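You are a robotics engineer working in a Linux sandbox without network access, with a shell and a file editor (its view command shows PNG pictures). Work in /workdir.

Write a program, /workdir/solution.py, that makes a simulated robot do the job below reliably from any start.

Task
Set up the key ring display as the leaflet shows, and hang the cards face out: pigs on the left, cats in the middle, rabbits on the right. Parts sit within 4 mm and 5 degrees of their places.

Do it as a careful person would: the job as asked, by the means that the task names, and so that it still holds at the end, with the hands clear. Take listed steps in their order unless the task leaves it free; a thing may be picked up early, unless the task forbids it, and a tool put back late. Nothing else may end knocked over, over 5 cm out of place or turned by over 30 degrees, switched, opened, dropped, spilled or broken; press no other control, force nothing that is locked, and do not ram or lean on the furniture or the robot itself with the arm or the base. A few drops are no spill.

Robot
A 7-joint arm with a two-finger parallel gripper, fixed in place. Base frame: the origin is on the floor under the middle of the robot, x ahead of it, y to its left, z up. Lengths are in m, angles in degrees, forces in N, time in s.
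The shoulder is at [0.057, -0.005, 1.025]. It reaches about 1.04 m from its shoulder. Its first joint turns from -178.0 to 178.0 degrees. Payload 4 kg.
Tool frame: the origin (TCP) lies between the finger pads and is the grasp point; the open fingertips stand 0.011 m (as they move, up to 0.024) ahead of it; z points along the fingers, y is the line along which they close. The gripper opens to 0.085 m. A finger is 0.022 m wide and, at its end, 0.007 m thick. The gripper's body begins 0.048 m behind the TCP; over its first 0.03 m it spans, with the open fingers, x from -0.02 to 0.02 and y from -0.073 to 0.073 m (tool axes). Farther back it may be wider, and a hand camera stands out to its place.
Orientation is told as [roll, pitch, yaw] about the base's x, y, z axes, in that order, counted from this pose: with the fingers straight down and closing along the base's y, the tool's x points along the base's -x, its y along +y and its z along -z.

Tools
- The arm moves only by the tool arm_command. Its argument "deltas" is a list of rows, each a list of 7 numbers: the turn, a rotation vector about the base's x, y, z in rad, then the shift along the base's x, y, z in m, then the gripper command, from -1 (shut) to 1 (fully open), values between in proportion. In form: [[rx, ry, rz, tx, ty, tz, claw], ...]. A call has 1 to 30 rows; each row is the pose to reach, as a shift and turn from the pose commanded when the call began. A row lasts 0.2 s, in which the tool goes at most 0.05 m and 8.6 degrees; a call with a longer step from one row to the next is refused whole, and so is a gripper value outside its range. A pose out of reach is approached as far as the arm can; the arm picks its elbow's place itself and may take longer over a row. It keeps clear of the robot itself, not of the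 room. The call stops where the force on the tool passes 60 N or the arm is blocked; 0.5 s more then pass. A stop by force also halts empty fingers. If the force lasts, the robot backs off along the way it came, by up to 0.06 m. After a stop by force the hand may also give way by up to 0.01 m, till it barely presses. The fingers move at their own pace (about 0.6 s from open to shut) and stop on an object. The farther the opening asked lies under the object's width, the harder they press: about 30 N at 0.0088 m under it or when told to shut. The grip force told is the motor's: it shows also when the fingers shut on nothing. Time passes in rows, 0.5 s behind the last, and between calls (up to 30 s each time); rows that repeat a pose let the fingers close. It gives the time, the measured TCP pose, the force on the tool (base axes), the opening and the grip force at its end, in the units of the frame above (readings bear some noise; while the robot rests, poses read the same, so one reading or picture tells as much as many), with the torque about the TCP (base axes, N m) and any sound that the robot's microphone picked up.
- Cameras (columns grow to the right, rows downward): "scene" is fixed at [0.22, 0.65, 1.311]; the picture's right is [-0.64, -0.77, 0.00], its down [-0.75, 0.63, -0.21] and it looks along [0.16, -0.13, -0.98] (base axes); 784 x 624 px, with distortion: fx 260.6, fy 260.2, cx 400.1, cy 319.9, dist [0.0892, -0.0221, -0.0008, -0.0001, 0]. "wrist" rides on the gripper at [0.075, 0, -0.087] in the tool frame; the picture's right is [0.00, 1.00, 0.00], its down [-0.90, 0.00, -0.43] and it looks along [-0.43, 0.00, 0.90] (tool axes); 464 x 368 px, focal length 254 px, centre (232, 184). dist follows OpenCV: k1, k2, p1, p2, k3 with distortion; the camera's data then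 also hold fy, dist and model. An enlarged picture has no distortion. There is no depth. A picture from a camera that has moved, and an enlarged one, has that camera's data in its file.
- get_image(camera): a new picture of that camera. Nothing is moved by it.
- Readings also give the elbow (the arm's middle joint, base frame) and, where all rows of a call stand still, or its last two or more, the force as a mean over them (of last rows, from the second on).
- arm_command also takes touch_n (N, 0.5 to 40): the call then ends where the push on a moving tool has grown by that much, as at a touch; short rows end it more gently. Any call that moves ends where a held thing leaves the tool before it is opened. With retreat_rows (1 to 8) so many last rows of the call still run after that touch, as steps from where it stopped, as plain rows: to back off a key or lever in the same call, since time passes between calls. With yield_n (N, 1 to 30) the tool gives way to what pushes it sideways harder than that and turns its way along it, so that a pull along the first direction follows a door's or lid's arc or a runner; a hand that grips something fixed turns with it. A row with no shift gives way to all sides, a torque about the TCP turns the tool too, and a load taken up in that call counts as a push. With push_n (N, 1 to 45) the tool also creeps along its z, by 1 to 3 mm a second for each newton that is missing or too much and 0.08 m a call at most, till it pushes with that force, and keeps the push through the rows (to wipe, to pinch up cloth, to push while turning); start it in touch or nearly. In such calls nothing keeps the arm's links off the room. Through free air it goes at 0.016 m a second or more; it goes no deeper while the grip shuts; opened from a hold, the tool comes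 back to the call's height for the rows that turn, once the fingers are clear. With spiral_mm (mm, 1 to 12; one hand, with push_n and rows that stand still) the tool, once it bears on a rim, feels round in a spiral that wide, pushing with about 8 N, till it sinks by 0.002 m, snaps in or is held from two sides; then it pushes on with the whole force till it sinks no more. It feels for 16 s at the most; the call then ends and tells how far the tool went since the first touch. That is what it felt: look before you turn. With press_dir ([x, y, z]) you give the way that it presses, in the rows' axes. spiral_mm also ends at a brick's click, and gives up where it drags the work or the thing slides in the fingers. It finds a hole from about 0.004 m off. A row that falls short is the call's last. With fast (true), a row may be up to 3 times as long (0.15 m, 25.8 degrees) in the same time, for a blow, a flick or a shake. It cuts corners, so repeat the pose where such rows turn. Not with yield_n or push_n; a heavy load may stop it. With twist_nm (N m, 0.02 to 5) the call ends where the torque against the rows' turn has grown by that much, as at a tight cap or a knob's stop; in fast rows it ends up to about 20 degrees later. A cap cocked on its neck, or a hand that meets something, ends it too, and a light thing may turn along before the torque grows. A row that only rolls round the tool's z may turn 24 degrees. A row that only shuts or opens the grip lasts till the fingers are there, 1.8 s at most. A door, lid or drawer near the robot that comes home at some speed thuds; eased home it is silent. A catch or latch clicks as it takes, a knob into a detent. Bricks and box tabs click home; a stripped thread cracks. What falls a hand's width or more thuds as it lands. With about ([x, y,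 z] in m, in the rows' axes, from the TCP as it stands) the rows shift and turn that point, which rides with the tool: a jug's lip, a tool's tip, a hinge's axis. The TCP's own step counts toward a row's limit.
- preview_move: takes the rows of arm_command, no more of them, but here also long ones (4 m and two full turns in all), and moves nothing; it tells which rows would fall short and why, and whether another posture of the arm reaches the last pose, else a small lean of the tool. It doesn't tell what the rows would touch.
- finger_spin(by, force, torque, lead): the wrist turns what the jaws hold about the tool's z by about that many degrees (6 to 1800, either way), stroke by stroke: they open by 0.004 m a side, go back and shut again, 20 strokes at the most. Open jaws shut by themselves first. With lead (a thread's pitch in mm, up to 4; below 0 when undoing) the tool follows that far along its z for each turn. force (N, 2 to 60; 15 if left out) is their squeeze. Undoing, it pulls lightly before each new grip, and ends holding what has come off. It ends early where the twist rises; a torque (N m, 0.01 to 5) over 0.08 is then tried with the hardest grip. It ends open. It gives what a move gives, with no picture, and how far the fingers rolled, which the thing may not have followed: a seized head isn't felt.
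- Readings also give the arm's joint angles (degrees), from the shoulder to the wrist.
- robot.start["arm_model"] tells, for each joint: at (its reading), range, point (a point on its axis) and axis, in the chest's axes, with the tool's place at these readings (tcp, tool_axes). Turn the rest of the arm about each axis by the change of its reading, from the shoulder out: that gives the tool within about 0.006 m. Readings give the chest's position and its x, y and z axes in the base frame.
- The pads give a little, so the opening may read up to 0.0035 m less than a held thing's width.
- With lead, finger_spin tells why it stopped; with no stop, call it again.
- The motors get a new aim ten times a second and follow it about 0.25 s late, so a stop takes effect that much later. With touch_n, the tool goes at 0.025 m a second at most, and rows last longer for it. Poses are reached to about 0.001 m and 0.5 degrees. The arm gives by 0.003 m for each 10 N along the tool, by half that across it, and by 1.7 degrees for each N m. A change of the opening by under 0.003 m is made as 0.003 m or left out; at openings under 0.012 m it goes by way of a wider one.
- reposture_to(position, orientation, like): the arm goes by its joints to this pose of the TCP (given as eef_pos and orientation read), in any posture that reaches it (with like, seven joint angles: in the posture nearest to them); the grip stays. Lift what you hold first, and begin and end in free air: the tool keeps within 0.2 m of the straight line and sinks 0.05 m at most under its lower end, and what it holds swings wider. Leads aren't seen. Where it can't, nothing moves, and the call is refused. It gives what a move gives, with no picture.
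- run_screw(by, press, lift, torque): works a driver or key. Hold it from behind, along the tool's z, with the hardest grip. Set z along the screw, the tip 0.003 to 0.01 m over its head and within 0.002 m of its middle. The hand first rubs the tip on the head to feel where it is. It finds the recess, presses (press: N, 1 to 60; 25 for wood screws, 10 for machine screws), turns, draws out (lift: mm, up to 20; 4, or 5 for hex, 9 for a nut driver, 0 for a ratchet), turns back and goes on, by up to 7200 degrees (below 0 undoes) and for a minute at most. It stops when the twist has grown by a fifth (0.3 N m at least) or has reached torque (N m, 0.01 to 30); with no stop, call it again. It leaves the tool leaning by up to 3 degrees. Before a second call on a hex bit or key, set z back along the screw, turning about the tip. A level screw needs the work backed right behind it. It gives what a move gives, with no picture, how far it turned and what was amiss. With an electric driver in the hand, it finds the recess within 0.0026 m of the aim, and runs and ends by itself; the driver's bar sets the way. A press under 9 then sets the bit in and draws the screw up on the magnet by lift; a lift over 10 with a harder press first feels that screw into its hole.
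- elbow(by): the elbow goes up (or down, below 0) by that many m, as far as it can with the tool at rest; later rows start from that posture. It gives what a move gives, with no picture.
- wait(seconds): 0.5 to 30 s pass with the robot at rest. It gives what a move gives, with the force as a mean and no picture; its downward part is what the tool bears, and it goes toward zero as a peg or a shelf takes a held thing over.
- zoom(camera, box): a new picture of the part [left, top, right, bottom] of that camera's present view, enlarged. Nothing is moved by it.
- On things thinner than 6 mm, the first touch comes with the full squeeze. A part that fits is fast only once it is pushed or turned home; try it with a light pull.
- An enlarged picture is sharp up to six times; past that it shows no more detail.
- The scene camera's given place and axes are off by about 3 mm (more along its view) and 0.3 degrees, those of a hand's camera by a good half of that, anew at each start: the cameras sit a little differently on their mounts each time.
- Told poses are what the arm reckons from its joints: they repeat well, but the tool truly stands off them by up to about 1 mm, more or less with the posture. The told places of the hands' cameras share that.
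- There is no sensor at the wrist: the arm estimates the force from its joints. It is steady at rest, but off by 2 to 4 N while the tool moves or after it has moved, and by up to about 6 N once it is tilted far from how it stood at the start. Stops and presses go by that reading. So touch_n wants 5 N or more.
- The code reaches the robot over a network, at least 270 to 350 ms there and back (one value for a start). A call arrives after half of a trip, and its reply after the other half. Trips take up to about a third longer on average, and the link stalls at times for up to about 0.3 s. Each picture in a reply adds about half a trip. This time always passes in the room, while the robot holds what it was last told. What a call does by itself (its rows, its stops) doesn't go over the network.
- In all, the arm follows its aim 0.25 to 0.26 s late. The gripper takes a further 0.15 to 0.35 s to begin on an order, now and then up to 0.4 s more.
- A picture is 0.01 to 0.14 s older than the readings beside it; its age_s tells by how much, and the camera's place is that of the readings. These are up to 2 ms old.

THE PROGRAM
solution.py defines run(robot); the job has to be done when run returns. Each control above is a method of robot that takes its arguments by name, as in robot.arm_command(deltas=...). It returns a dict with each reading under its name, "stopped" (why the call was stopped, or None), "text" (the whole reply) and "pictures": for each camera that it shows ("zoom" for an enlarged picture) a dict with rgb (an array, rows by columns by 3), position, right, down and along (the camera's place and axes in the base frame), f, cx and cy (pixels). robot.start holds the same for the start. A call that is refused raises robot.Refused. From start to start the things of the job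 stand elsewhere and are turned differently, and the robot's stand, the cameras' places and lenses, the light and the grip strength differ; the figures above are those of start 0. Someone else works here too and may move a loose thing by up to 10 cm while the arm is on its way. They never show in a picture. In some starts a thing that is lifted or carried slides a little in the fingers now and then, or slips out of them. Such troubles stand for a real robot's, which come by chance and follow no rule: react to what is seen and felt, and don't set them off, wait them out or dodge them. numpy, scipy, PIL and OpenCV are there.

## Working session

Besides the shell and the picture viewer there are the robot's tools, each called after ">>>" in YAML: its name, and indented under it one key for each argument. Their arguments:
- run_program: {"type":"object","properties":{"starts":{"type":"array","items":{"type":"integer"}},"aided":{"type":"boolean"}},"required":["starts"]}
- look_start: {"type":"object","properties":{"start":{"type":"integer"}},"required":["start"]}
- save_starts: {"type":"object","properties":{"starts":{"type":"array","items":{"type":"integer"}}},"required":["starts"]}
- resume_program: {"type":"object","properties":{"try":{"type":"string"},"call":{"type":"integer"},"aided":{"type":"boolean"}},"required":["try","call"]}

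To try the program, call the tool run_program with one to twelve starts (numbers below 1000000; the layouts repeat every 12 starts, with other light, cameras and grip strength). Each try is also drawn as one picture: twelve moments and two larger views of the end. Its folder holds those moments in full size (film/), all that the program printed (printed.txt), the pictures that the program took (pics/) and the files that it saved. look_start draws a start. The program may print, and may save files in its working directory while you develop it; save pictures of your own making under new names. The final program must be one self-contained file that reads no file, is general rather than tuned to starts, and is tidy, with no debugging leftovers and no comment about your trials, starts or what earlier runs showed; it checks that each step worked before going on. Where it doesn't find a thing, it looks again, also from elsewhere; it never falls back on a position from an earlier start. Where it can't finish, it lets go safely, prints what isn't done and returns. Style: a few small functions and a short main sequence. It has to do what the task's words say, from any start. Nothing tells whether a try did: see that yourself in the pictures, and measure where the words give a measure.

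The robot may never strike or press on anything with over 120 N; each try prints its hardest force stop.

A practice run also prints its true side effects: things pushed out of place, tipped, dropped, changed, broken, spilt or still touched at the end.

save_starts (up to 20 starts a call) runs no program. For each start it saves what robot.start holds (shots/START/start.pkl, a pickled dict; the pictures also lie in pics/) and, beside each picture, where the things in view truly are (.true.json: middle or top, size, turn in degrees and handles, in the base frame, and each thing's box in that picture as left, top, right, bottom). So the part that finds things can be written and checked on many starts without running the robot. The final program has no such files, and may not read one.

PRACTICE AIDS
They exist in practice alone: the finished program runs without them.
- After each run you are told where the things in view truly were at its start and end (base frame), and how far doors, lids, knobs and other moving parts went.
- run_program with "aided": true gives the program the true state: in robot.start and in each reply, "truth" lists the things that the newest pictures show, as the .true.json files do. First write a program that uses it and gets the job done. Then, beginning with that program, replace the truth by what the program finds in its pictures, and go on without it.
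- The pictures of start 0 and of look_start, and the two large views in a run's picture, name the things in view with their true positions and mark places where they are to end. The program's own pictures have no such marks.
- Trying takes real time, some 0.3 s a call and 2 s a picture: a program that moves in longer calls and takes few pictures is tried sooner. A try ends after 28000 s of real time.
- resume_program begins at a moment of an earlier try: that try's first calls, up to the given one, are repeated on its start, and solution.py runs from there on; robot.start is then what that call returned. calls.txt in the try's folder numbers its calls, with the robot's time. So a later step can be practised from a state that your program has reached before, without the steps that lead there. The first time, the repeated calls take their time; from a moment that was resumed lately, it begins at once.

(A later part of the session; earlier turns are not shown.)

View /workdir/tmp/a.png

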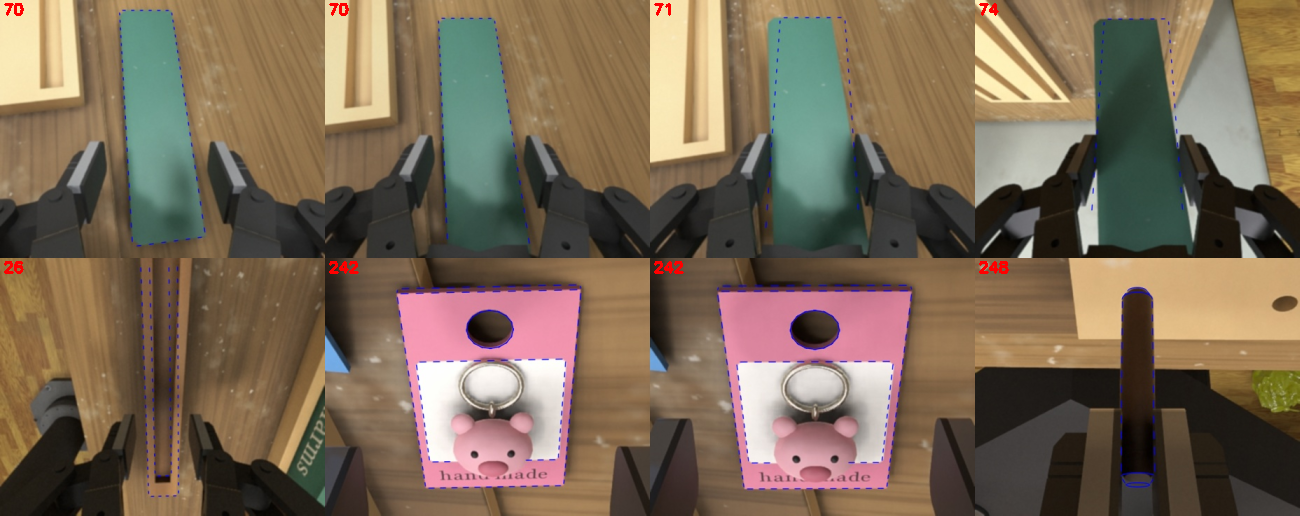

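```bash
cd /workdir; wc -l src/*; ls runs | tail -20
```

```text
   170 src/a_geometry.py
    93 src/b_kinematics.py
   207 src/c_motion.py
   107 src/d_shapes.py
   133 src/e_kit.py
   293 src/f_vision.py
   183 src/g_bench.py
   114 src/h_camera.py
   279 src/i_plan.py
   322 src/j_look.py
   273 src/k_handle.py
   110 src/l_job.py
  2284 total
053_start5
053_start7
054_start13
054_start15
054_start17
054_start18
054_start19
054_start20
054_start22
054_start33
055_start2
056_start20
058_start13
058_start15
058_start16
058_start17
058_start19
058_start22
058_start23
058_start33
```

```bash
cd /workdir; cat src/b_kinematics.py src/c_motion.py
```

```text
# ---------------------------------------------------------------- the arm's shape

SHOULDER = np.array([0.06, 0.0, 1.025])
UPPER_ARM, FOREARM, HAND = 0.4208, 0.3143, 0.3095
JOINT_LIMITS = np.array([172, 122, 100, 142, 170, 114, 168.0])
OPEN = 0.085
NO_BOXES = np.zeros((0, 4, 4))
STAND = np.array([box((-160, 130), (-100, 210), (600, 750)), box((10, 110), 100, (750, 1000)),
                  box((-100, -25), (135, 205), (750, 1500)), at(-30, 200, 1520) @ turn(Z, 45) @ box(100, 230, 90)])


def fingertip(width):
    """How far the fingertips stand ahead of the TCP at this opening."""
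    return np.interp(width, [0, 0.02, 0.035, 0.046, 0.06, 0.072, OPEN], [24.1, 23.8, 22.6, 21.2, 18.5, 15.3, 11]) * MM


def hand_boxes(width):
    """The two pads, the backs of the fingers, then the rest of the hand up to the wrist, in the tool frame."""
    w, tip = width / 2 / MM, fingertip(width) / MM
    return np.array([box(22, (s * w, s * (w + 7.5)), (tip - 38, tip)) for s in (-1, 1)]
                    + [box(14, (s * w, s * (w + 13.5)), (tip - 38, tip - 7)) for s in (-1, 1)]
                    + [box(28, 2 * w + 34, (tip - 46, tip - 38)), box(39, 2 * w + 70, (tip - 60, tip - 45)),
                       box(39, 124 + 0.6 * w, (-100, tip - 60)), box(76, 84, (-200, -100)),
                       box((-53, -30), 30, (-122, -84)), box((40, 97), 28, (-125, -83)),
                       box((33, 79), 92, (-170, -134)), box(88, 88, (-355, -200))])


def hand_screens(width):
    """The parts of the hand that hide things from its camera."""
    w, tip = width / 2 / MM, fingertip(width) / MM
    knuckles = [box(39, (s * (0.8 * w + 2), s * (w + 35)), (-60, tip - 38)) for s in (-1, 1)]
    return np.concatenate([hand_boxes(width)[:4], knuckles, [box(39, 124, (-100, -53))]])


def links(joints):
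    """Poses of the upper arm, the forearm and the tool for joint angles."""
    q = np.moveaxis(np.asarray(joints, float), -1, 0)
    upper = shift(SHOULDER) @ turn(Z, q[0]) @ turn(Y, q[1]) @ at(y=-11.8)
    fore = upper @ shift(Z * UPPER_ARM) @ turn(Z, -q[2]) @ turn(Y, q[3]) @ at(y=12.8)
    tool = fore @ shift(Z * FOREARM) @ turn(Z, -q[4]) @ turn(Y, q[5]) @ turn(Z, 180 - q[6]) @ shift(Z * HAND)
    return upper, fore, tool


def arm_boxes(joints):
    upper, fore, _ = links(joints)
    return np.stack([upper @ box(90, 110, (100, 460)), fore @ box(84, 96, (-40, 340))], -3)


def postures(tools, swivels=np.arange(-75.0, 76, 15)):
    """For each tool pose: joint angles for several places of the elbow, and how strained each is (inf: no reach)."""
    to_wrist = (origin(tools) - HAND * tools[:, :3, 2] - SHOULDER)[:, None]
    far = norm(to_wrist, axis=-1, keepdims=True)
    line = to_wrist / far
    foot = (UPPER_ARM ** 2 - FOREARM ** 2 + far ** 2) / (2 * far)
    up, swivel = unit(Z - line * line[..., 2:]), np.radians(swivels)[:, None]
    radius = np.sqrt(np.maximum(UPPER_ARM ** 2 - foot ** 2, 0))
    elbow = unit(foot * line + radius * (np.cos(swivel) * up + np.sin(swivel) * np.cross(line, up)))
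    side = np.where((elbow[..., :2] * line[..., :2]).sum(-1) < 0, -1, 1)
    q1, q2 = heading(elbow * side[..., None]), side * np.degrees(np.arccos(elbow[..., 2]))
    upper = (turn(Z, q1) @ turn(Y, q2))[..., :3, :3]
    fore = (unit(to_wrist - UPPER_ARM * elbow)[..., None, :] @ upper)[..., 0, :]
    q3, q4 = -heading(fore), np.degrees(np.arccos(np.clip(fore[..., 2], -1, 1)))
    wrist = np.swapaxes(upper @ (turn(Z, -q3) @ turn(Y, q4))[..., :3, :3], -1, -2) @ tools[:, None, :3, :3]
    q5, q6 = -heading(wrist[..., 2]), np.degrees(np.arccos(np.clip(wrist[..., 2, 2], -1, 1)))
    q = np.stack([q1, q2, q3, q4, q5, q6, heading(wrist[..., 2, :])], -1)
    q = (np.concatenate([q, q * [1, 1, 1, 1, 1, -1, 1] + [0, 0, 0, 0, 180, 0, 180]], 1) + 180) % 360 - 180
    spare = JOINT_LIMITS - np.abs(q)
    strain = np.abs(q) @ [0, 0, 0.006, 0, 0.003, 0, 0.001] + 0.04 * np.maximum(15 - spare, 0).sum(-1)
    strain += np.maximum(far[..., 0] - 0.70, 0) / 0.02 + 0.02 * np.maximum(25 - np.hypot(q[..., 1], q[..., 5]), 0)
    return q, np.where((spare > 0).all(-1) & (far[..., 0] < 0.731), strain, np.inf)


def efforts(ways, obstacles=NO_BOXES):
    """For ways made of tool poses: the postures at their starts, and the cost of going the way from each."""
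    joints, strain = postures(ways.reshape(-1, 4, 4))
    joints, strain = joints.reshape(*ways.shape[:2], -1, 7), strain.reshape(*ways.shape[:2], -1)
    jumps = np.abs(np.diff(joints, axis=1)).max((1, 3), initial=0)
    cost = strain.max(1) + 0.02 * np.maximum(jumps - 45, 0)
    bodies = arm_boxes(np.swapaxes(joints, 1, 2)[np.isfinite(cost)]).reshape(-1, 2 * ways.shape[1], 4, 4)
    room = clearance(bodies, np.concatenate([obstacles, STAND]), 0.02)
    cost[np.isfinite(cost)] += np.where(room < 0.01, np.inf, 50 * (0.02 - room))
    return joints[:, 0], cost


def reaching(tool, joints):
    """The joint angles near the given ones that reach this pose exactly."""
    for _ in range(3):
        tools = links(joints + np.eye(8, 7, -1))[2]
        slopes = step_between(tools[0], tools[1:]).T
        joints = joints + np.linalg.lstsq(slopes, step_between(tools[0], tool), rcond=0.01)[0]
    return joints


# ---------------------------------------------------------------- moving the arm

FLIP = np.diag([-1.0, 1, -1])
BERTH = 25 * MM


def between(first, last, degrees=3):
    """Postures along the straight way in joint space."""
    return np.linspace(first, last, int(np.abs(last - first).max() / degrees) + 2)


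def swings_wide(first, last):
    """Whether the tool strays too far from the straight line for one reposture."""
    way = origin(links(between(first, last))[2])
    aside = norm(way - np.linspace(way[0], way[-1], len(way)), axis=1).max()
    return aside > 0.12 or way[:, 2].min() < min(way[0, 2], way[-1, 2]) - 0.03


def off_line(points, ends):
    """The ways to these points from the nearest points on the line between two ends."""
    line = ends[1] - ends[0]
    return points - ends[0] - np.clip((points - ends[0]) @ line / (line @ line + 1e-9), 0, 1)[:, None] * line


def reined(joints, ends, rein):
    """Postures like these with the TCP within rein of the line between two ends."""
    for _ in range(4):
        points = origin(links(joints[:, None] + np.eye(8, 7, -1))[2])
        off = off_line(points[:, 0], ends)
        excess = unit(off) * np.clip(norm(off, axis=1, keepdims=True) - rein, 0, 0.15)
        joints = joints - (excess[:, None] @ np.linalg.pinv(points[:, 1:] - points[:, :1], 0.02))[:, 0]
    return joints


class Arm:
    """The robot with its last readings, the opening asked of its fingers, and what it holds at which pose in the tool."""

    def __init__(self, robot):
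        self.robot, self.asked, self.gripped, self.held, self.hold = robot, OPEN, 0, None, EYE
        self.note(robot.start)

    def take(self, thing):
        self.held, self.hold = thing, inv(self.tool) @ thing.pose

    def boxes(self):
        """The hand and what it holds, in the tool frame."""
        return np.concatenate([hand_boxes(self.width), self.hold @ self.held.kind.shape.boxes if self.held else NO_BOXES])

    def screens(self):
        """What of the hand and its load hides things from its camera, in the tool frame."""
        return np.concatenate([hand_screens(self.width), self.hold @ self.held.kind.shape.screens if self.held else NO_BOXES])

    def locate(self, tool):
        self.tool = tool
        if self.held:
            self.held.pose = tool @ self.hold

    def note(self, reply):
        rotation = Rotation.from_euler("xyz", reply["orientation"], degrees=True).as_matrix()
        self.locate(pose(rotation @ FLIP, reply["eef_pos"]))
        self.joints, self.width, self.reply = np.array(reply["joint angles"]), reply["width"], reply
        if self.held and self.width < self.gripped - 3.5 * MM:
            self.held.lost, self.held = True, None
            raise Trouble("a thing slipped out of the fingers")
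        return reply["stopped"]

    def rows(self, steps, openings=None, **options):
        openings = np.full(len(steps), self.asked) if openings is None else openings
        self.asked, claws = openings[-1], np.clip(2 * np.array(openings) / OPEN - 1, -1, 1)
        return self.note(self.robot.arm_command(deltas=np.column_stack([steps, claws]).tolist(), **options))

    def fingers(self, opening):
        self.rows(np.zeros((4, 6)), [opening] * 4)

    def follow(self, poses, **options):
        """Go through these poses, one a row. Gives the reason if the move was stopped."""
        last = self.tool
        for first in range(0, len(poses), 30):
            part = poses[first:first + 30]
            stopped, last = self.rows(step_between(last, part), **options), part[-1]
            if stopped:
                return stopped

    def line(self, goal, pace=0.025, **options):
        return self.follow(straight(self.tool, goal, pace), **options)

    def go(self, goal, pace=0.025):
        """Go straight through free air, and make sure of having arrived."""
        for _ in range(2):
            if self.line(goal, pace):
                raise Trouble("the arm met something")
            distance, angle = apart(self.tool, goal)
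            if distance < 1.5 * MM and angle < 1:
                return
        if distance > 3 * MM or angle > 2:
            raise Trouble("the arm fell short of a pose")

    def feel(self, goal, way, pace, force=6):
        """Come to the goal along a direction, unless something is in the way: a touch that is felt twice in the
        same spot. Gives whether the way was free."""
        left = np.inf
        for _ in range(5):
            before, left = left, (origin(goal) - origin(self.tool)) @ way
            if before - left < MM or before < np.inf and left < 3 * MM:
                break
            if not self.follow(straight(shift(-left * way) @ goal, goal, pace), touch_n=force):
                return True
            pace = min(pace, 2 * MM)
        return False

    def bodies(self, joints):
        return np.concatenate([links(joints)[2][:, None] @ self.boxes(), arm_boxes(joints)], 1)

    def stops(self, goal, obstacles, rein):
        """Free postures round the way to a goal, those with the least detour first."""
        ends = np.array([self.joints, goal])
        stops = ends[0] + np.clip(rng.uniform(-0.3, 1.3, (300, 1)), 0, 1) * (goal - ends[0])
        stops += rng.normal(size=(300, 7)) * rng.uniform(3, 35, (300, 1)) * [0.5, 0.7, 0.5, 0.7, 0.7, 0.7, 0.7]
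        stops = reined(stops, origin(links(ends)[2]), 0.6 * rein)
        stops = stops[(np.abs(stops) < JOINT_LIMITS).all(1) & (stops[:, 3] > 10)]
        stops = stops[clearance(self.bodies(stops), obstacles) > BERTH]
        detour = sum(norm(stops - end, axis=1) + 400 * apart(links(stops)[2], links(end)[2])[0] for end in ends)
        return stops[np.argsort(detour)]

    def route(self, goal, obstacles, rein):
        """Postures from here to the goal with free straight ways between them, or None. The ways keep a berth from
        each obstacle as wide as their ends do, keep the TCP within rein of the straight line, and shun the posture
        with both shoulder and wrist stretched straight."""
        ends = np.array([self.joints, goal])
        bodies, bent = self.bodies(ends), min(np.hypot(ends[:, 1], ends[:, 5]).min(), 25) - 3
        grace, line = [BERTH - clearance(bodies, [obstacle], BERTH).min() for obstacle in obstacles], origin(links(ends)[2])

        def free(joints):
            return (np.hypot(joints[:, 1], joints[:, 5]).min() > bent
                    and norm(off_line(origin(links(joints[::2])[2]), line), axis=1).max() < rein
                    and clearance(self.bodies(joints), obstacles, BERTH, grace).min() > BERTH - 3 * MM)

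        def joined(ways, stop):
            """The first of these ways, or one that ends near the stop, led on to the stop; None if none is free."""
            near = sorted(ways[1:], key=lambda way: norm(way[-1] - stop) + 15 * len(way))
            return next((way + [stop] for way in ways[:1] + near[:2] if free(between(way[-1], stop))), None)

        leaving, arriving = [[self.joints]], [[goal]]
        if clearance(bodies[1:], obstacles)[0] < 5 * MM:
            return None
        if joined(leaving, goal):
            return [goal]
        for _ in range(3):
            for stop in self.stops(goal, obstacles, rein)[::2]:
                out, back = joined(leaving, stop), joined(arriving, stop)
                if out and back:
                    return out[1:] + back[-2::-1]
                leaving, arriving = leaving + [out] * bool(out), arriving + [back] * bool(back)

    def reposture(self, joints, splits=3):
        """Go by the joints, in halves where the way is too curved for one go."""
        if not (splits and swings_wide(self.joints, joints)):
            tool = links(joints)[2]
            with warnings.catch_warnings():
                warnings.simplefilter("ignore")
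                angles = Rotation.from_matrix(tool[:3, :3] @ FLIP).as_euler("xyz", degrees=True)
            try:
                if self.note(self.robot.reposture_to(position=origin(tool).tolist(), orientation=angles.tolist(),
                                                     like=joints.tolist())):
                    raise Trouble("the arm met something on its way")
                return True
            except self.robot.Refused:
                splits = min(splits, 2)
        return splits and self.reposture((self.joints + joints) / 2, splits - 1) and self.reposture(joints, splits - 1)

    def clear_of(self, tool, obstacles):
        """A pose with room all round, as near to this one as a straight way out leads."""
        ways = unit(np.array([Z, -tool[:3, 2], Z - tool[:3, 2], *(rng.normal(size=(30, 3)) + Z - tool[:3, 2])]))
        lengths = np.arange(13) * 0.01
        tools = (shift(ways[:, None] * lengths[:, None]) @ tool).reshape(-1, 1, 4, 4)
        room = clearance(tools @ self.boxes(), obstacles, 1.5 * BERTH).reshape(len(ways), -1)
        if room[0, 0] > BERTH:
            return tool
        worth = room - 0.1 * lengths - 0.004 * np.minimum(efforts(tools)[1].min(1), 99).reshape(room.shape)
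        worth[np.minimum.accumulate(room, 1) < room[0, 0] - MM] = -np.inf
        return tool if worth.max() < worth[0, 0] + 3 * MM else tools[worth.argmax(), 0]

    def leave(self, obstacles):
        if (outside := self.clear_of(self.tool, obstacles)) is not self.tool:
            self.line(outside, 0.012)

    def reach(self, goal, obstacles, then=()):
        """Go round the obstacles to a pose, in a posture from which straight moves reach the poses in then. What
        the hand holds is carried as near the straight line as may be. Gives whether there is a way."""
        self.leave(obstacles)
        reins = [(0.09, 2), (0.18, 2), (0.3, 3)] * bool(self.held) + [(2.0, 5)]
        for entry, (rein, count) in itertools.product((self.clear_of(goal, obstacles), goal), reins):
            (joints,), (cost,) = efforts(np.array([[entry, goal, *then]]), obstacles)
            cost += 0.004 * np.abs(joints - self.joints).max(1)
            for best in np.argsort(cost)[:min(count, np.isfinite(cost).sum())]:
                stops = self.route(reaching(entry, joints[best]), np.concatenate([obstacles, STAND]), rein)
                if stops and all(self.reposture(stop) for stop in stops):
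                    if entry is not goal:
                        self.go(goal, 0.012)
                    return True
        return False

    def travel(self, goal, obstacles, then=()):
        if not self.reach(goal, obstacles, then):
            raise Trouble("the arm found no way")
```

```bash
cd /workdir; cat src/i_plan.py
```

```text
# ---------------------------------------------------------------- places

@dataclass(eq=False)
class Place:
    """A pose for a part: the way out of it, how deep the part is in, the mouths (holder, point) it goes into, and how
    it sags once let go. As drawn, it is told in the axes of its base, and a holder is the place of an earlier part."""
    kind: Kind
    pose: np.ndarray
    out: np.ndarray = field(default_factory=Z.copy)
    depth: float = 0.0
    mouths: list = field(default_factory=list)
    base: Kind = PLINTH
    drawn: "Place" = None
    risk: float = 0.0
    sag: np.ndarray = field(default_factory=EYE.copy)

    @property
    def rest(self):
        return self.pose @ self.sag

    def points(self):
        return np.array([origin(holder.pose @ shift(point)) for holder, point in self.mouths])

    def way(self, *gaps):
        """Poses of the part when it is out of the mouth by these gaps."""
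        return shift((self.depth + np.array(gaps))[:, None] * self.out) @ self.pose

    def turned_like(self, T):
        """Of the poses that are the same as this one, the nearest to T."""
        poses = self.pose @ self.kind.same
        return poses[apart(poses, T)[1].argmin()]

    def has(self, thing, roughly=False):
        distance, angle = (8 * MM, 15) if roughly or self.kind in CARDS else (5 * MM, 9)
        off, askew = apart(self.rest @ self.kind.same, thing.pose)
        return thing.kind is self.kind and ((off < distance) & (askew < angle + 7.5 * (len(self.kind.same) > 1))).any()


def sagging(out=0.0, aside=0.0):
    """How a peg lies in its hole: the lower the more mm it is out, and so many degrees aside."""
    return at(y=-0.4, z=-13) @ turn(X, 6 + 1.5 * out) @ turn(Y, aside) @ at(z=13 + out)


def leaflet_steps():
    """The parts' places on the plinth in the leaflet's order; a mouth names the step that set its holder."""
    steps = [Place(PLINTH, EYE)]
    posts = [Place(POST, at(s * 110, 12.5, 102) @ turn(Z, 90 + 90 * s), Z, 24 * MM, [(steps[0], (s * 110, 12.5, 15))])
             for s in (-1, 1)]
    grooves = [(post, (s * 103, 12.5, 213)) for s, post in zip((-1, 1), posts)]
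    panels = [Place(PANEL, at(0, 12.5, foot + 42), Z, (213 - foot) * MM, grooves) for foot in (15, 99)]
    steps += [*posts, *panels, Place(HEADER, at(0, 12.5, 209), Z, 30 * MM, grooves)]
    steps += [Place(FINIAL, at(s * 114.5, 12.5, 225.8), Z, 8.2 * MM, [(post, (s * 114.5, 12.5, 213))])
              for s, post in zip((-1, 1), posts)]
    for panel, height in zip(panels, (85, 169)):
        holes = at(np.array(COLUMNS), 5, height) @ turn(X, 78)
        pegs = [Place(PEG, hole @ at(z=13), hole[:3, 2], 12 * MM, [(panel, origin(hole) / MM)], sag=sagging()) for hole in holes]
        tips = [peg.rest @ at(z=25) @ turn(X, -4.7) for peg in pegs]
        steps += pegs + [Place(kind, shift(origin(tip @ at(z=-21))) @ turn(X, 3) @ at(z=-26.3), tip[:3, 2], 22.8 * MM,
                               [(peg, origin(tip) / MM)], sag=at(z=-1)) for kind, peg, tip in zip(CARDS, pegs, tips)]
    return steps


def slots(kind):
    """The places for a kind of part in its holder."""
    holder, poses, depth = SLOTS[kind]
    top = origin(holder.shape.boxes[0])[2] * 2
    return [Place(kind, T, Z, depth * MM, [(Place(holder, EYE), (origin(T) * [1, 1, 0] + top * Z) / MM)], holder, risk=0.3)
            for T in poses]


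SPOTS = products(at(x=np.arange(-400, 401, 25)), at(y=np.arange(-130, 131, 26)))
STEPS = leaflet_steps()
STORES = [place for kind in SLOTS for place in slots(kind)]


def located(bench, drawn):
    """A drawn place as its base now stands, moved to where its mouths have been seen."""
    base = level(bench.one(drawn.base).pose)
    place = replace(drawn, pose=base @ drawn.pose, out=base[:3, :3] @ drawn.out, mouths=[], drawn=drawn)
    holders = [bench.placed.get(earlier) if earlier.mouths else bench.one(earlier.kind) for earlier, _ in drawn.mouths]
    if holders and None not in holders:
        points = np.array([point for _, point in drawn.mouths]) * MM
        place.mouths = [(holder, origin(inv(earlier.rest) @ shift(point)))
                        for holder, (earlier, _), point in zip(holders, drawn.mouths, points)]
        seen, points = place.points(), apply(base, points)
        twist = turn(Z, heading(seen[-1] - seen[0]) - heading(points[-1] - points[0]))
        place.pose = shift(seen.mean(0)) @ twist @ shift(-points.mean(0)) @ place.pose
    return place


def places_for(bench, kind, drawn):
    return [located(bench, place) for place in drawn if place.kind is kind and bench.all(place.base)]


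def place_of(bench, thing):
    """Where a thing is, and how it comes out of there."""
    for place in places_for(bench, thing.kind, STEPS[1:] + STORES):
        sunk = (origin(thing.pose) - origin(place.pose)) @ place.out
        if -0.01 < sunk < place.depth and any(Place(thing.kind, shift(sunk * place.out) @ place.pose @ T).has(thing, True)
                                              for T in thing.kind.alike):
            upright = thing.pose[:3, 2] * np.sign(thing.pose[2, 2])
            return replace(place, pose=thing.pose, out=upright if place.out[2] > 0.9 else place.out, depth=place.depth - sunk)
    return Place(thing.kind, thing.pose)


def topples(kind, T):
    """Whether a thing that is let go on the board at this pose falls over: a card that leans back sinks onto its back."""
    return kind in CARDS and -0.9 < T[2, 1] < -0.2


def landing(kind, T, share=1.0):
    """Where a thing that is let go on the board comes to lie, or is after that share of its way there."""
    if not topples(kind, T):
        return T
    foot = T @ at(z=-38 * np.sign(T[2, 2]))
    return nudged(foot, share * step_between(foot, facing(np.cross(Z, T[:3, 0]), T[:3, 0], origin(foot)))) @ inv(foot) @ T


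def rests(bench, thing, shunned=NO_BOXES):
    """Free places where a thing can be put down for a while: in its holder, or on the board."""
    kind, others = thing.kind, np.concatenate([bench.boxes(thing), shunned])
    places = [place for place in places_for(bench, kind, STORES * (kind not in CARDS))
              if clearance(place.pose @ kind.shape.boxes[None],
                           np.concatenate([bench.boxes(thing, place.mouths[0][0]), shunned]))[0] > 4 * MM]
    spots = bench.frame @ SPOTS
    for (lie, risk), yaw in itertools.product(RESTING[kind], range(0, 360, 90 if len(kind.same) == 1 else 360)):
        lie = shift(-Z * lowest(kind.shape, lie)) @ turn(Z, yaw) @ lie
        bodies = (spots @ landing(kind, lie))[:, None] @ kind.shape.boxes
        on_board = within(bench.frame @ box(870, 320, 2000), apply(bodies[:, 0], CORNERS)).all(1)
        room = clearance(bodies, others, 0.06) * on_board
        worth = room - 0.1 * np.abs(norm((origin(spots) - SHOULDER)[:, :2], axis=1) - 0.5) + (room > 0.012)
        places += [Place(kind, spots[k] @ lie, risk=risk) for k in [worth.argmax()] if room[k] > 0.012]
    return places


# ---------------------------------------------------------------- grips

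PLAY = 7 * MM
REGRIP = 1.0


@dataclass(eq=False)
class Grip:
    """A tool pose in a part's axes, the part's width between the fingers, and how poor a hold that is."""
    pose: np.ndarray
    width: float
    flaw: float


def grips(kind, width, closing, pinches, bite, flaw=0.0, lever=0.0, step=15, past=None):
    """Grips across a part from all round the closing axis, with the fingertips bite mm past each pinch point, or
    with their leading corner past mm behind the part's xz plane. A pinch far off the middle is poorer by lever."""
    across = facing(np.roll(closing, 1), np.roll(closing, 2)) @ HALF_TURNS[[0] if len(kind.same) > 1 else [0, 3]]
    found = []
    for pinch, way in itertools.product(pinches, products(turn(closing, np.arange(0.0, 360, step)), across)):
        T = at(*pinch) @ way @ shift(Z * (bite * MM - fingertip(width * MM)))
        if past is not None:
            T = at(y=np.sign(way[1, 2] + 1e-6) * (past - 11 * abs(way[1, 0]))) @ T
        found.append(T)
    room = clearance(np.array(found)[:, None] @ hand_boxes(width * MM)[4:], kind.shape.boxes)
    return [Grip(T, width * MM, flaw + lever * norm(origin(T @ shift(Z * 0.012)))) for T, free in zip(found, room) if free > 0]


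def along(axis, values, base=(0, 0, 0)):
    return [np.array(base) + axis * value for value in values]


def card_grips(kind):
    return (grips(kind, 46, X, along(Z, (-22, -8, 6, 20)), 0, 0.8, 5, past=1.4)
            + grips(kind, 46, X, along(Z, (-22, -8, 6, 20)), 0, 0.3, 5, past=4.5)
            + grips(kind, 46, X, along(Z, (-20, -5, 10, 22)), 0, 0.0, 5, past=8)
            + grips(kind, 76, Z, along(X, (-8, 8)), 0, 2.0, past=1.4) + grips(kind, 76, Z, along(X, (-8, 8)), 0, 1.5, past=5)
            + grips(kind, 2.3, Y, along(X, (-12, 0, 12), 28 * Z), 4, 1.0, step=30))


GRIPS = {
    POST: (grips(POST, 30, Y, along(Z, (-90, -45, 0, 25, 50, 75, 95)), 8, 0, 12)
           + grips(POST, 30, X, along(Z, (-90, 0, 50, 95)), 8, 1, 12)),
    PANEL: grips(PANEL, 15, Y, along(X, range(-60, 61, 15), 28 * Z), 6, 0, 12, step=10),
    HEADER: (grips(HEADER, 15, Y, [(x, 0, z) for x in range(-75, 76, 25) for z in (-12, 12)], 6, 0, 12)
             + grips(HEADER, 52, Z, along(X, range(-90, 91, 30)), 0, 0.5, 12, past=6)
             + grips(HEADER, 52, Z, along(X, range(-60, 61, 30)), 0, 1.5, 12, past=2.5)),
    FINIAL: grips(FINIAL, 21.2, Y, [(0, 0, 0)], 6) + grips(FINIAL, 21.2, Y, [(0, 0, 3)], 6.5, 0.4),
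    PEG: grips(PEG, 8, Y, along(Z, [17]), 1) + grips(PEG, 8, Y, along(Z, (0, 13)), 4, 3),
    **{kind: card_grips(kind) for kind in CARDS}}
# How a part may be put down on the board, and how risky that is.
RESTING = {POST: [(turn(Y, -90), 0), (EYE, 0.3)], PANEL: [(EYE, 1)], FINIAL: [(EYE, 3)], PEG: [],
           HEADER: [(EYE, 0.3), (turn(Y, 90), 1), (turn(Y, -90), 1)],
           **{kind: list(zip(turn(X, np.array([104, -90, -18, -162])), (0.5, 0, 0.3, 0.5))) for kind in CARDS}}


@dataclass
class Handling:
    """How many mm under its width a thing is gripped and past its seat it is pressed, by how many mm the empty hand
    draws back and the thing is lifted out, and how far a look may correct its pose in the fingers (degrees about, and
    mm along: the way across the line of sight, the fingers' closing line, and the line of sight)."""
    squeeze: float = 9
    press: float = 3
    back: float = 70
    lift: float = 40
    doubt: tuple = (0.3, 0.4, 0.3, 1, 0.4, 1)


HANDLING = {PLINTH: Handling(), POST: Handling(), PANEL: Handling(), HEADER: Handling(),
            FINIAL: Handling(6, 2.5, doubt=(0.1, 0.05, 0.1, 0.8, 0.3, 0.15)), PEG: Handling(doubt=(0.3, 0.4, 0.3, 0.8, 0.3, 0.15)),
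            **{kind: Handling(5, 0.3, 45, 26, (3, 0.4, 3, 1, 0.4, 1)) for kind in CARDS}}


def hand_way(place, tools):
    """For tool poses at a place: those with the empty hand drawn back, and those with the part lifted out."""
    handling = HANDLING[place.kind]
    back = tools[:, None] @ at(z=-handling.back * np.array([0, 0.2, 0.5, 1]))
    return back, place.way(0.01, handling.lift * MM) @ inv(place.pose) @ tools[:, None]


def grip_costs(bench, camera, thing, place, choices, placing):
    """For each grip: the cost of using it at a place (inf: not possible) and the tool pose that does it best.
    At the end of the reach a board may be taken with a lean of the hand, which it follows as the fingers close."""
    leans = np.array([0.0, -8, 8] if place.kind in (PANEL, HEADER) and not placing else [0.0])
    leaning = at(z=10) @ turn(X, leans) @ at(z=-10)
    tools = np.concatenate([products(place.pose, place.kind.same, grip.pose, leaning) for grip in choices])
    widths, cost = np.repeat([[grip.width, grip.flaw / 2] for grip in choices], len(tools) // len(choices), 0).T
    cost += np.resize((10 if place.mouths else 2) * (leans != 0), len(cost))
    for failure in bench.failures:
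        distance, angle = apart(tools, failure)
        cost += 1.5 * (distance < 0.015) * (angle < 18)
    wrists = origin(tools) - HAND * tools[:, :3, 2]
    cost[(norm(wrists - SHOULDER, axis=1) > 0.731) | (tools[:, 2, 2] > 0.1)] = np.inf
    sunk = min(clearance(place.pose @ place.kind.shape.boxes[None], bench.ground())[0], 0)
    ground, others = np.concatenate([shift(Z * sunk) @ bench.ground(), bench.frame @ WALLS, STAND]), bench.boxes(thing)
    fall = landing(place.kind, place.pose, np.linspace([0], [1], 7)) if placing and topples(place.kind, place.pose) else NO_BOXES
    around = np.concatenate([others, products(fall, place.kind.shape.boxes)])
    for width in np.unique(widths):
        these = np.flatnonzero((widths == width) & np.isfinite(cost))
        back, lifted = hand_way(place, tools[these])
        for poses, opening, boxes, least in ((back[:, :1], width, ground, -1.2 * MM), (back, width + PLAY, around, 0.8 * MM),
                                             (lifted, width, others, 2 * MM), (back[:, :1], width + PLAY, ground, -1.2 * MM)):
            left = np.isfinite(cost[these])
            bodies = poses[left][:, :, None] @ hand_boxes(opening)
            room = clearance(bodies.reshape(-1, poses.shape[1] * bodies.shape[2], 4, 4), boxes, 6 * MM)
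            cost[these[left]] += np.where(room < least, np.inf, (6 * MM - room) * (80 if boxes is ground else 150))
    these = np.flatnonzero(np.isfinite(cost))
    if len(these):
        ends = np.concatenate([way[:, [-1, 0]] for way in hand_way(place, tools[these])], 1)
        cost[these] += efforts(ends, np.concatenate([ground, others]))[1].min(1)
    if placing and place.mouths:
        screens = bench.boxes(thing, part="screens")
        for k in np.flatnonzero(np.isfinite(cost)):
            cost[k] += blindness(camera, place, tools[k], widths[k], screens)
    cost, tools = cost.reshape(len(choices), -1), tools.reshape(len(choices), -1, 4, 4)
    return cost.min(1), tools[np.arange(len(choices)), cost.argmin(1)]


def blindness(camera, place, tool, width, screens):
    """How poorly the camera will see the mouths of a place, and the end of the part that goes in."""
    mouths = place.points()
    lifted = place.way(0.015)[0] @ inv(place.pose) @ tool
    eye, ends = origin(lifted @ camera.lens), mouths + 0.015 * place.out
    slant = np.degrees(np.arccos(unit(eye - mouths) @ place.out))
    outside = (np.abs(camera.pixels(lifted, mouths) - camera.size / 2) > camera.size / 2 - 15).any(1)
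    covered = hidden(eye, ends, lifted @ hand_screens(width)) | hidden(eye, mouths + 2 * MM * place.out, screens)
    return (2 * outside + covered + 0.04 * np.maximum(np.abs(slant - 45) - 15, 0)).mean()


def stages(bench, camera, thing, goals, between):
    """The cost of going on from each place (the goals first), and of going on with each grip."""
    def costs_at(place):
        return grip_costs(bench, camera, thing, place, GRIPS[thing.kind], True)[0]

    arriving = np.array([costs_at(place) for place in goals + between])
    leaving = np.array([costs_at(Place(thing.kind, landing(thing.kind, place.pose))) if topples(thing.kind, place.pose) else costs
                        for place, costs in zip(goals + between, arriving)])
    risks = np.array([place.risk for place in goals + between])
    further = risks + np.repeat([0, np.inf], [len(goals), len(between)])
    for _ in range(3):
        onward = (arriving + further[:, None]).min(0)
        further[len(goals):] = (risks + REGRIP + (leaving + onward).min(1))[len(goals):]
    return further, (arriving + further[:, None]).min(0)
```

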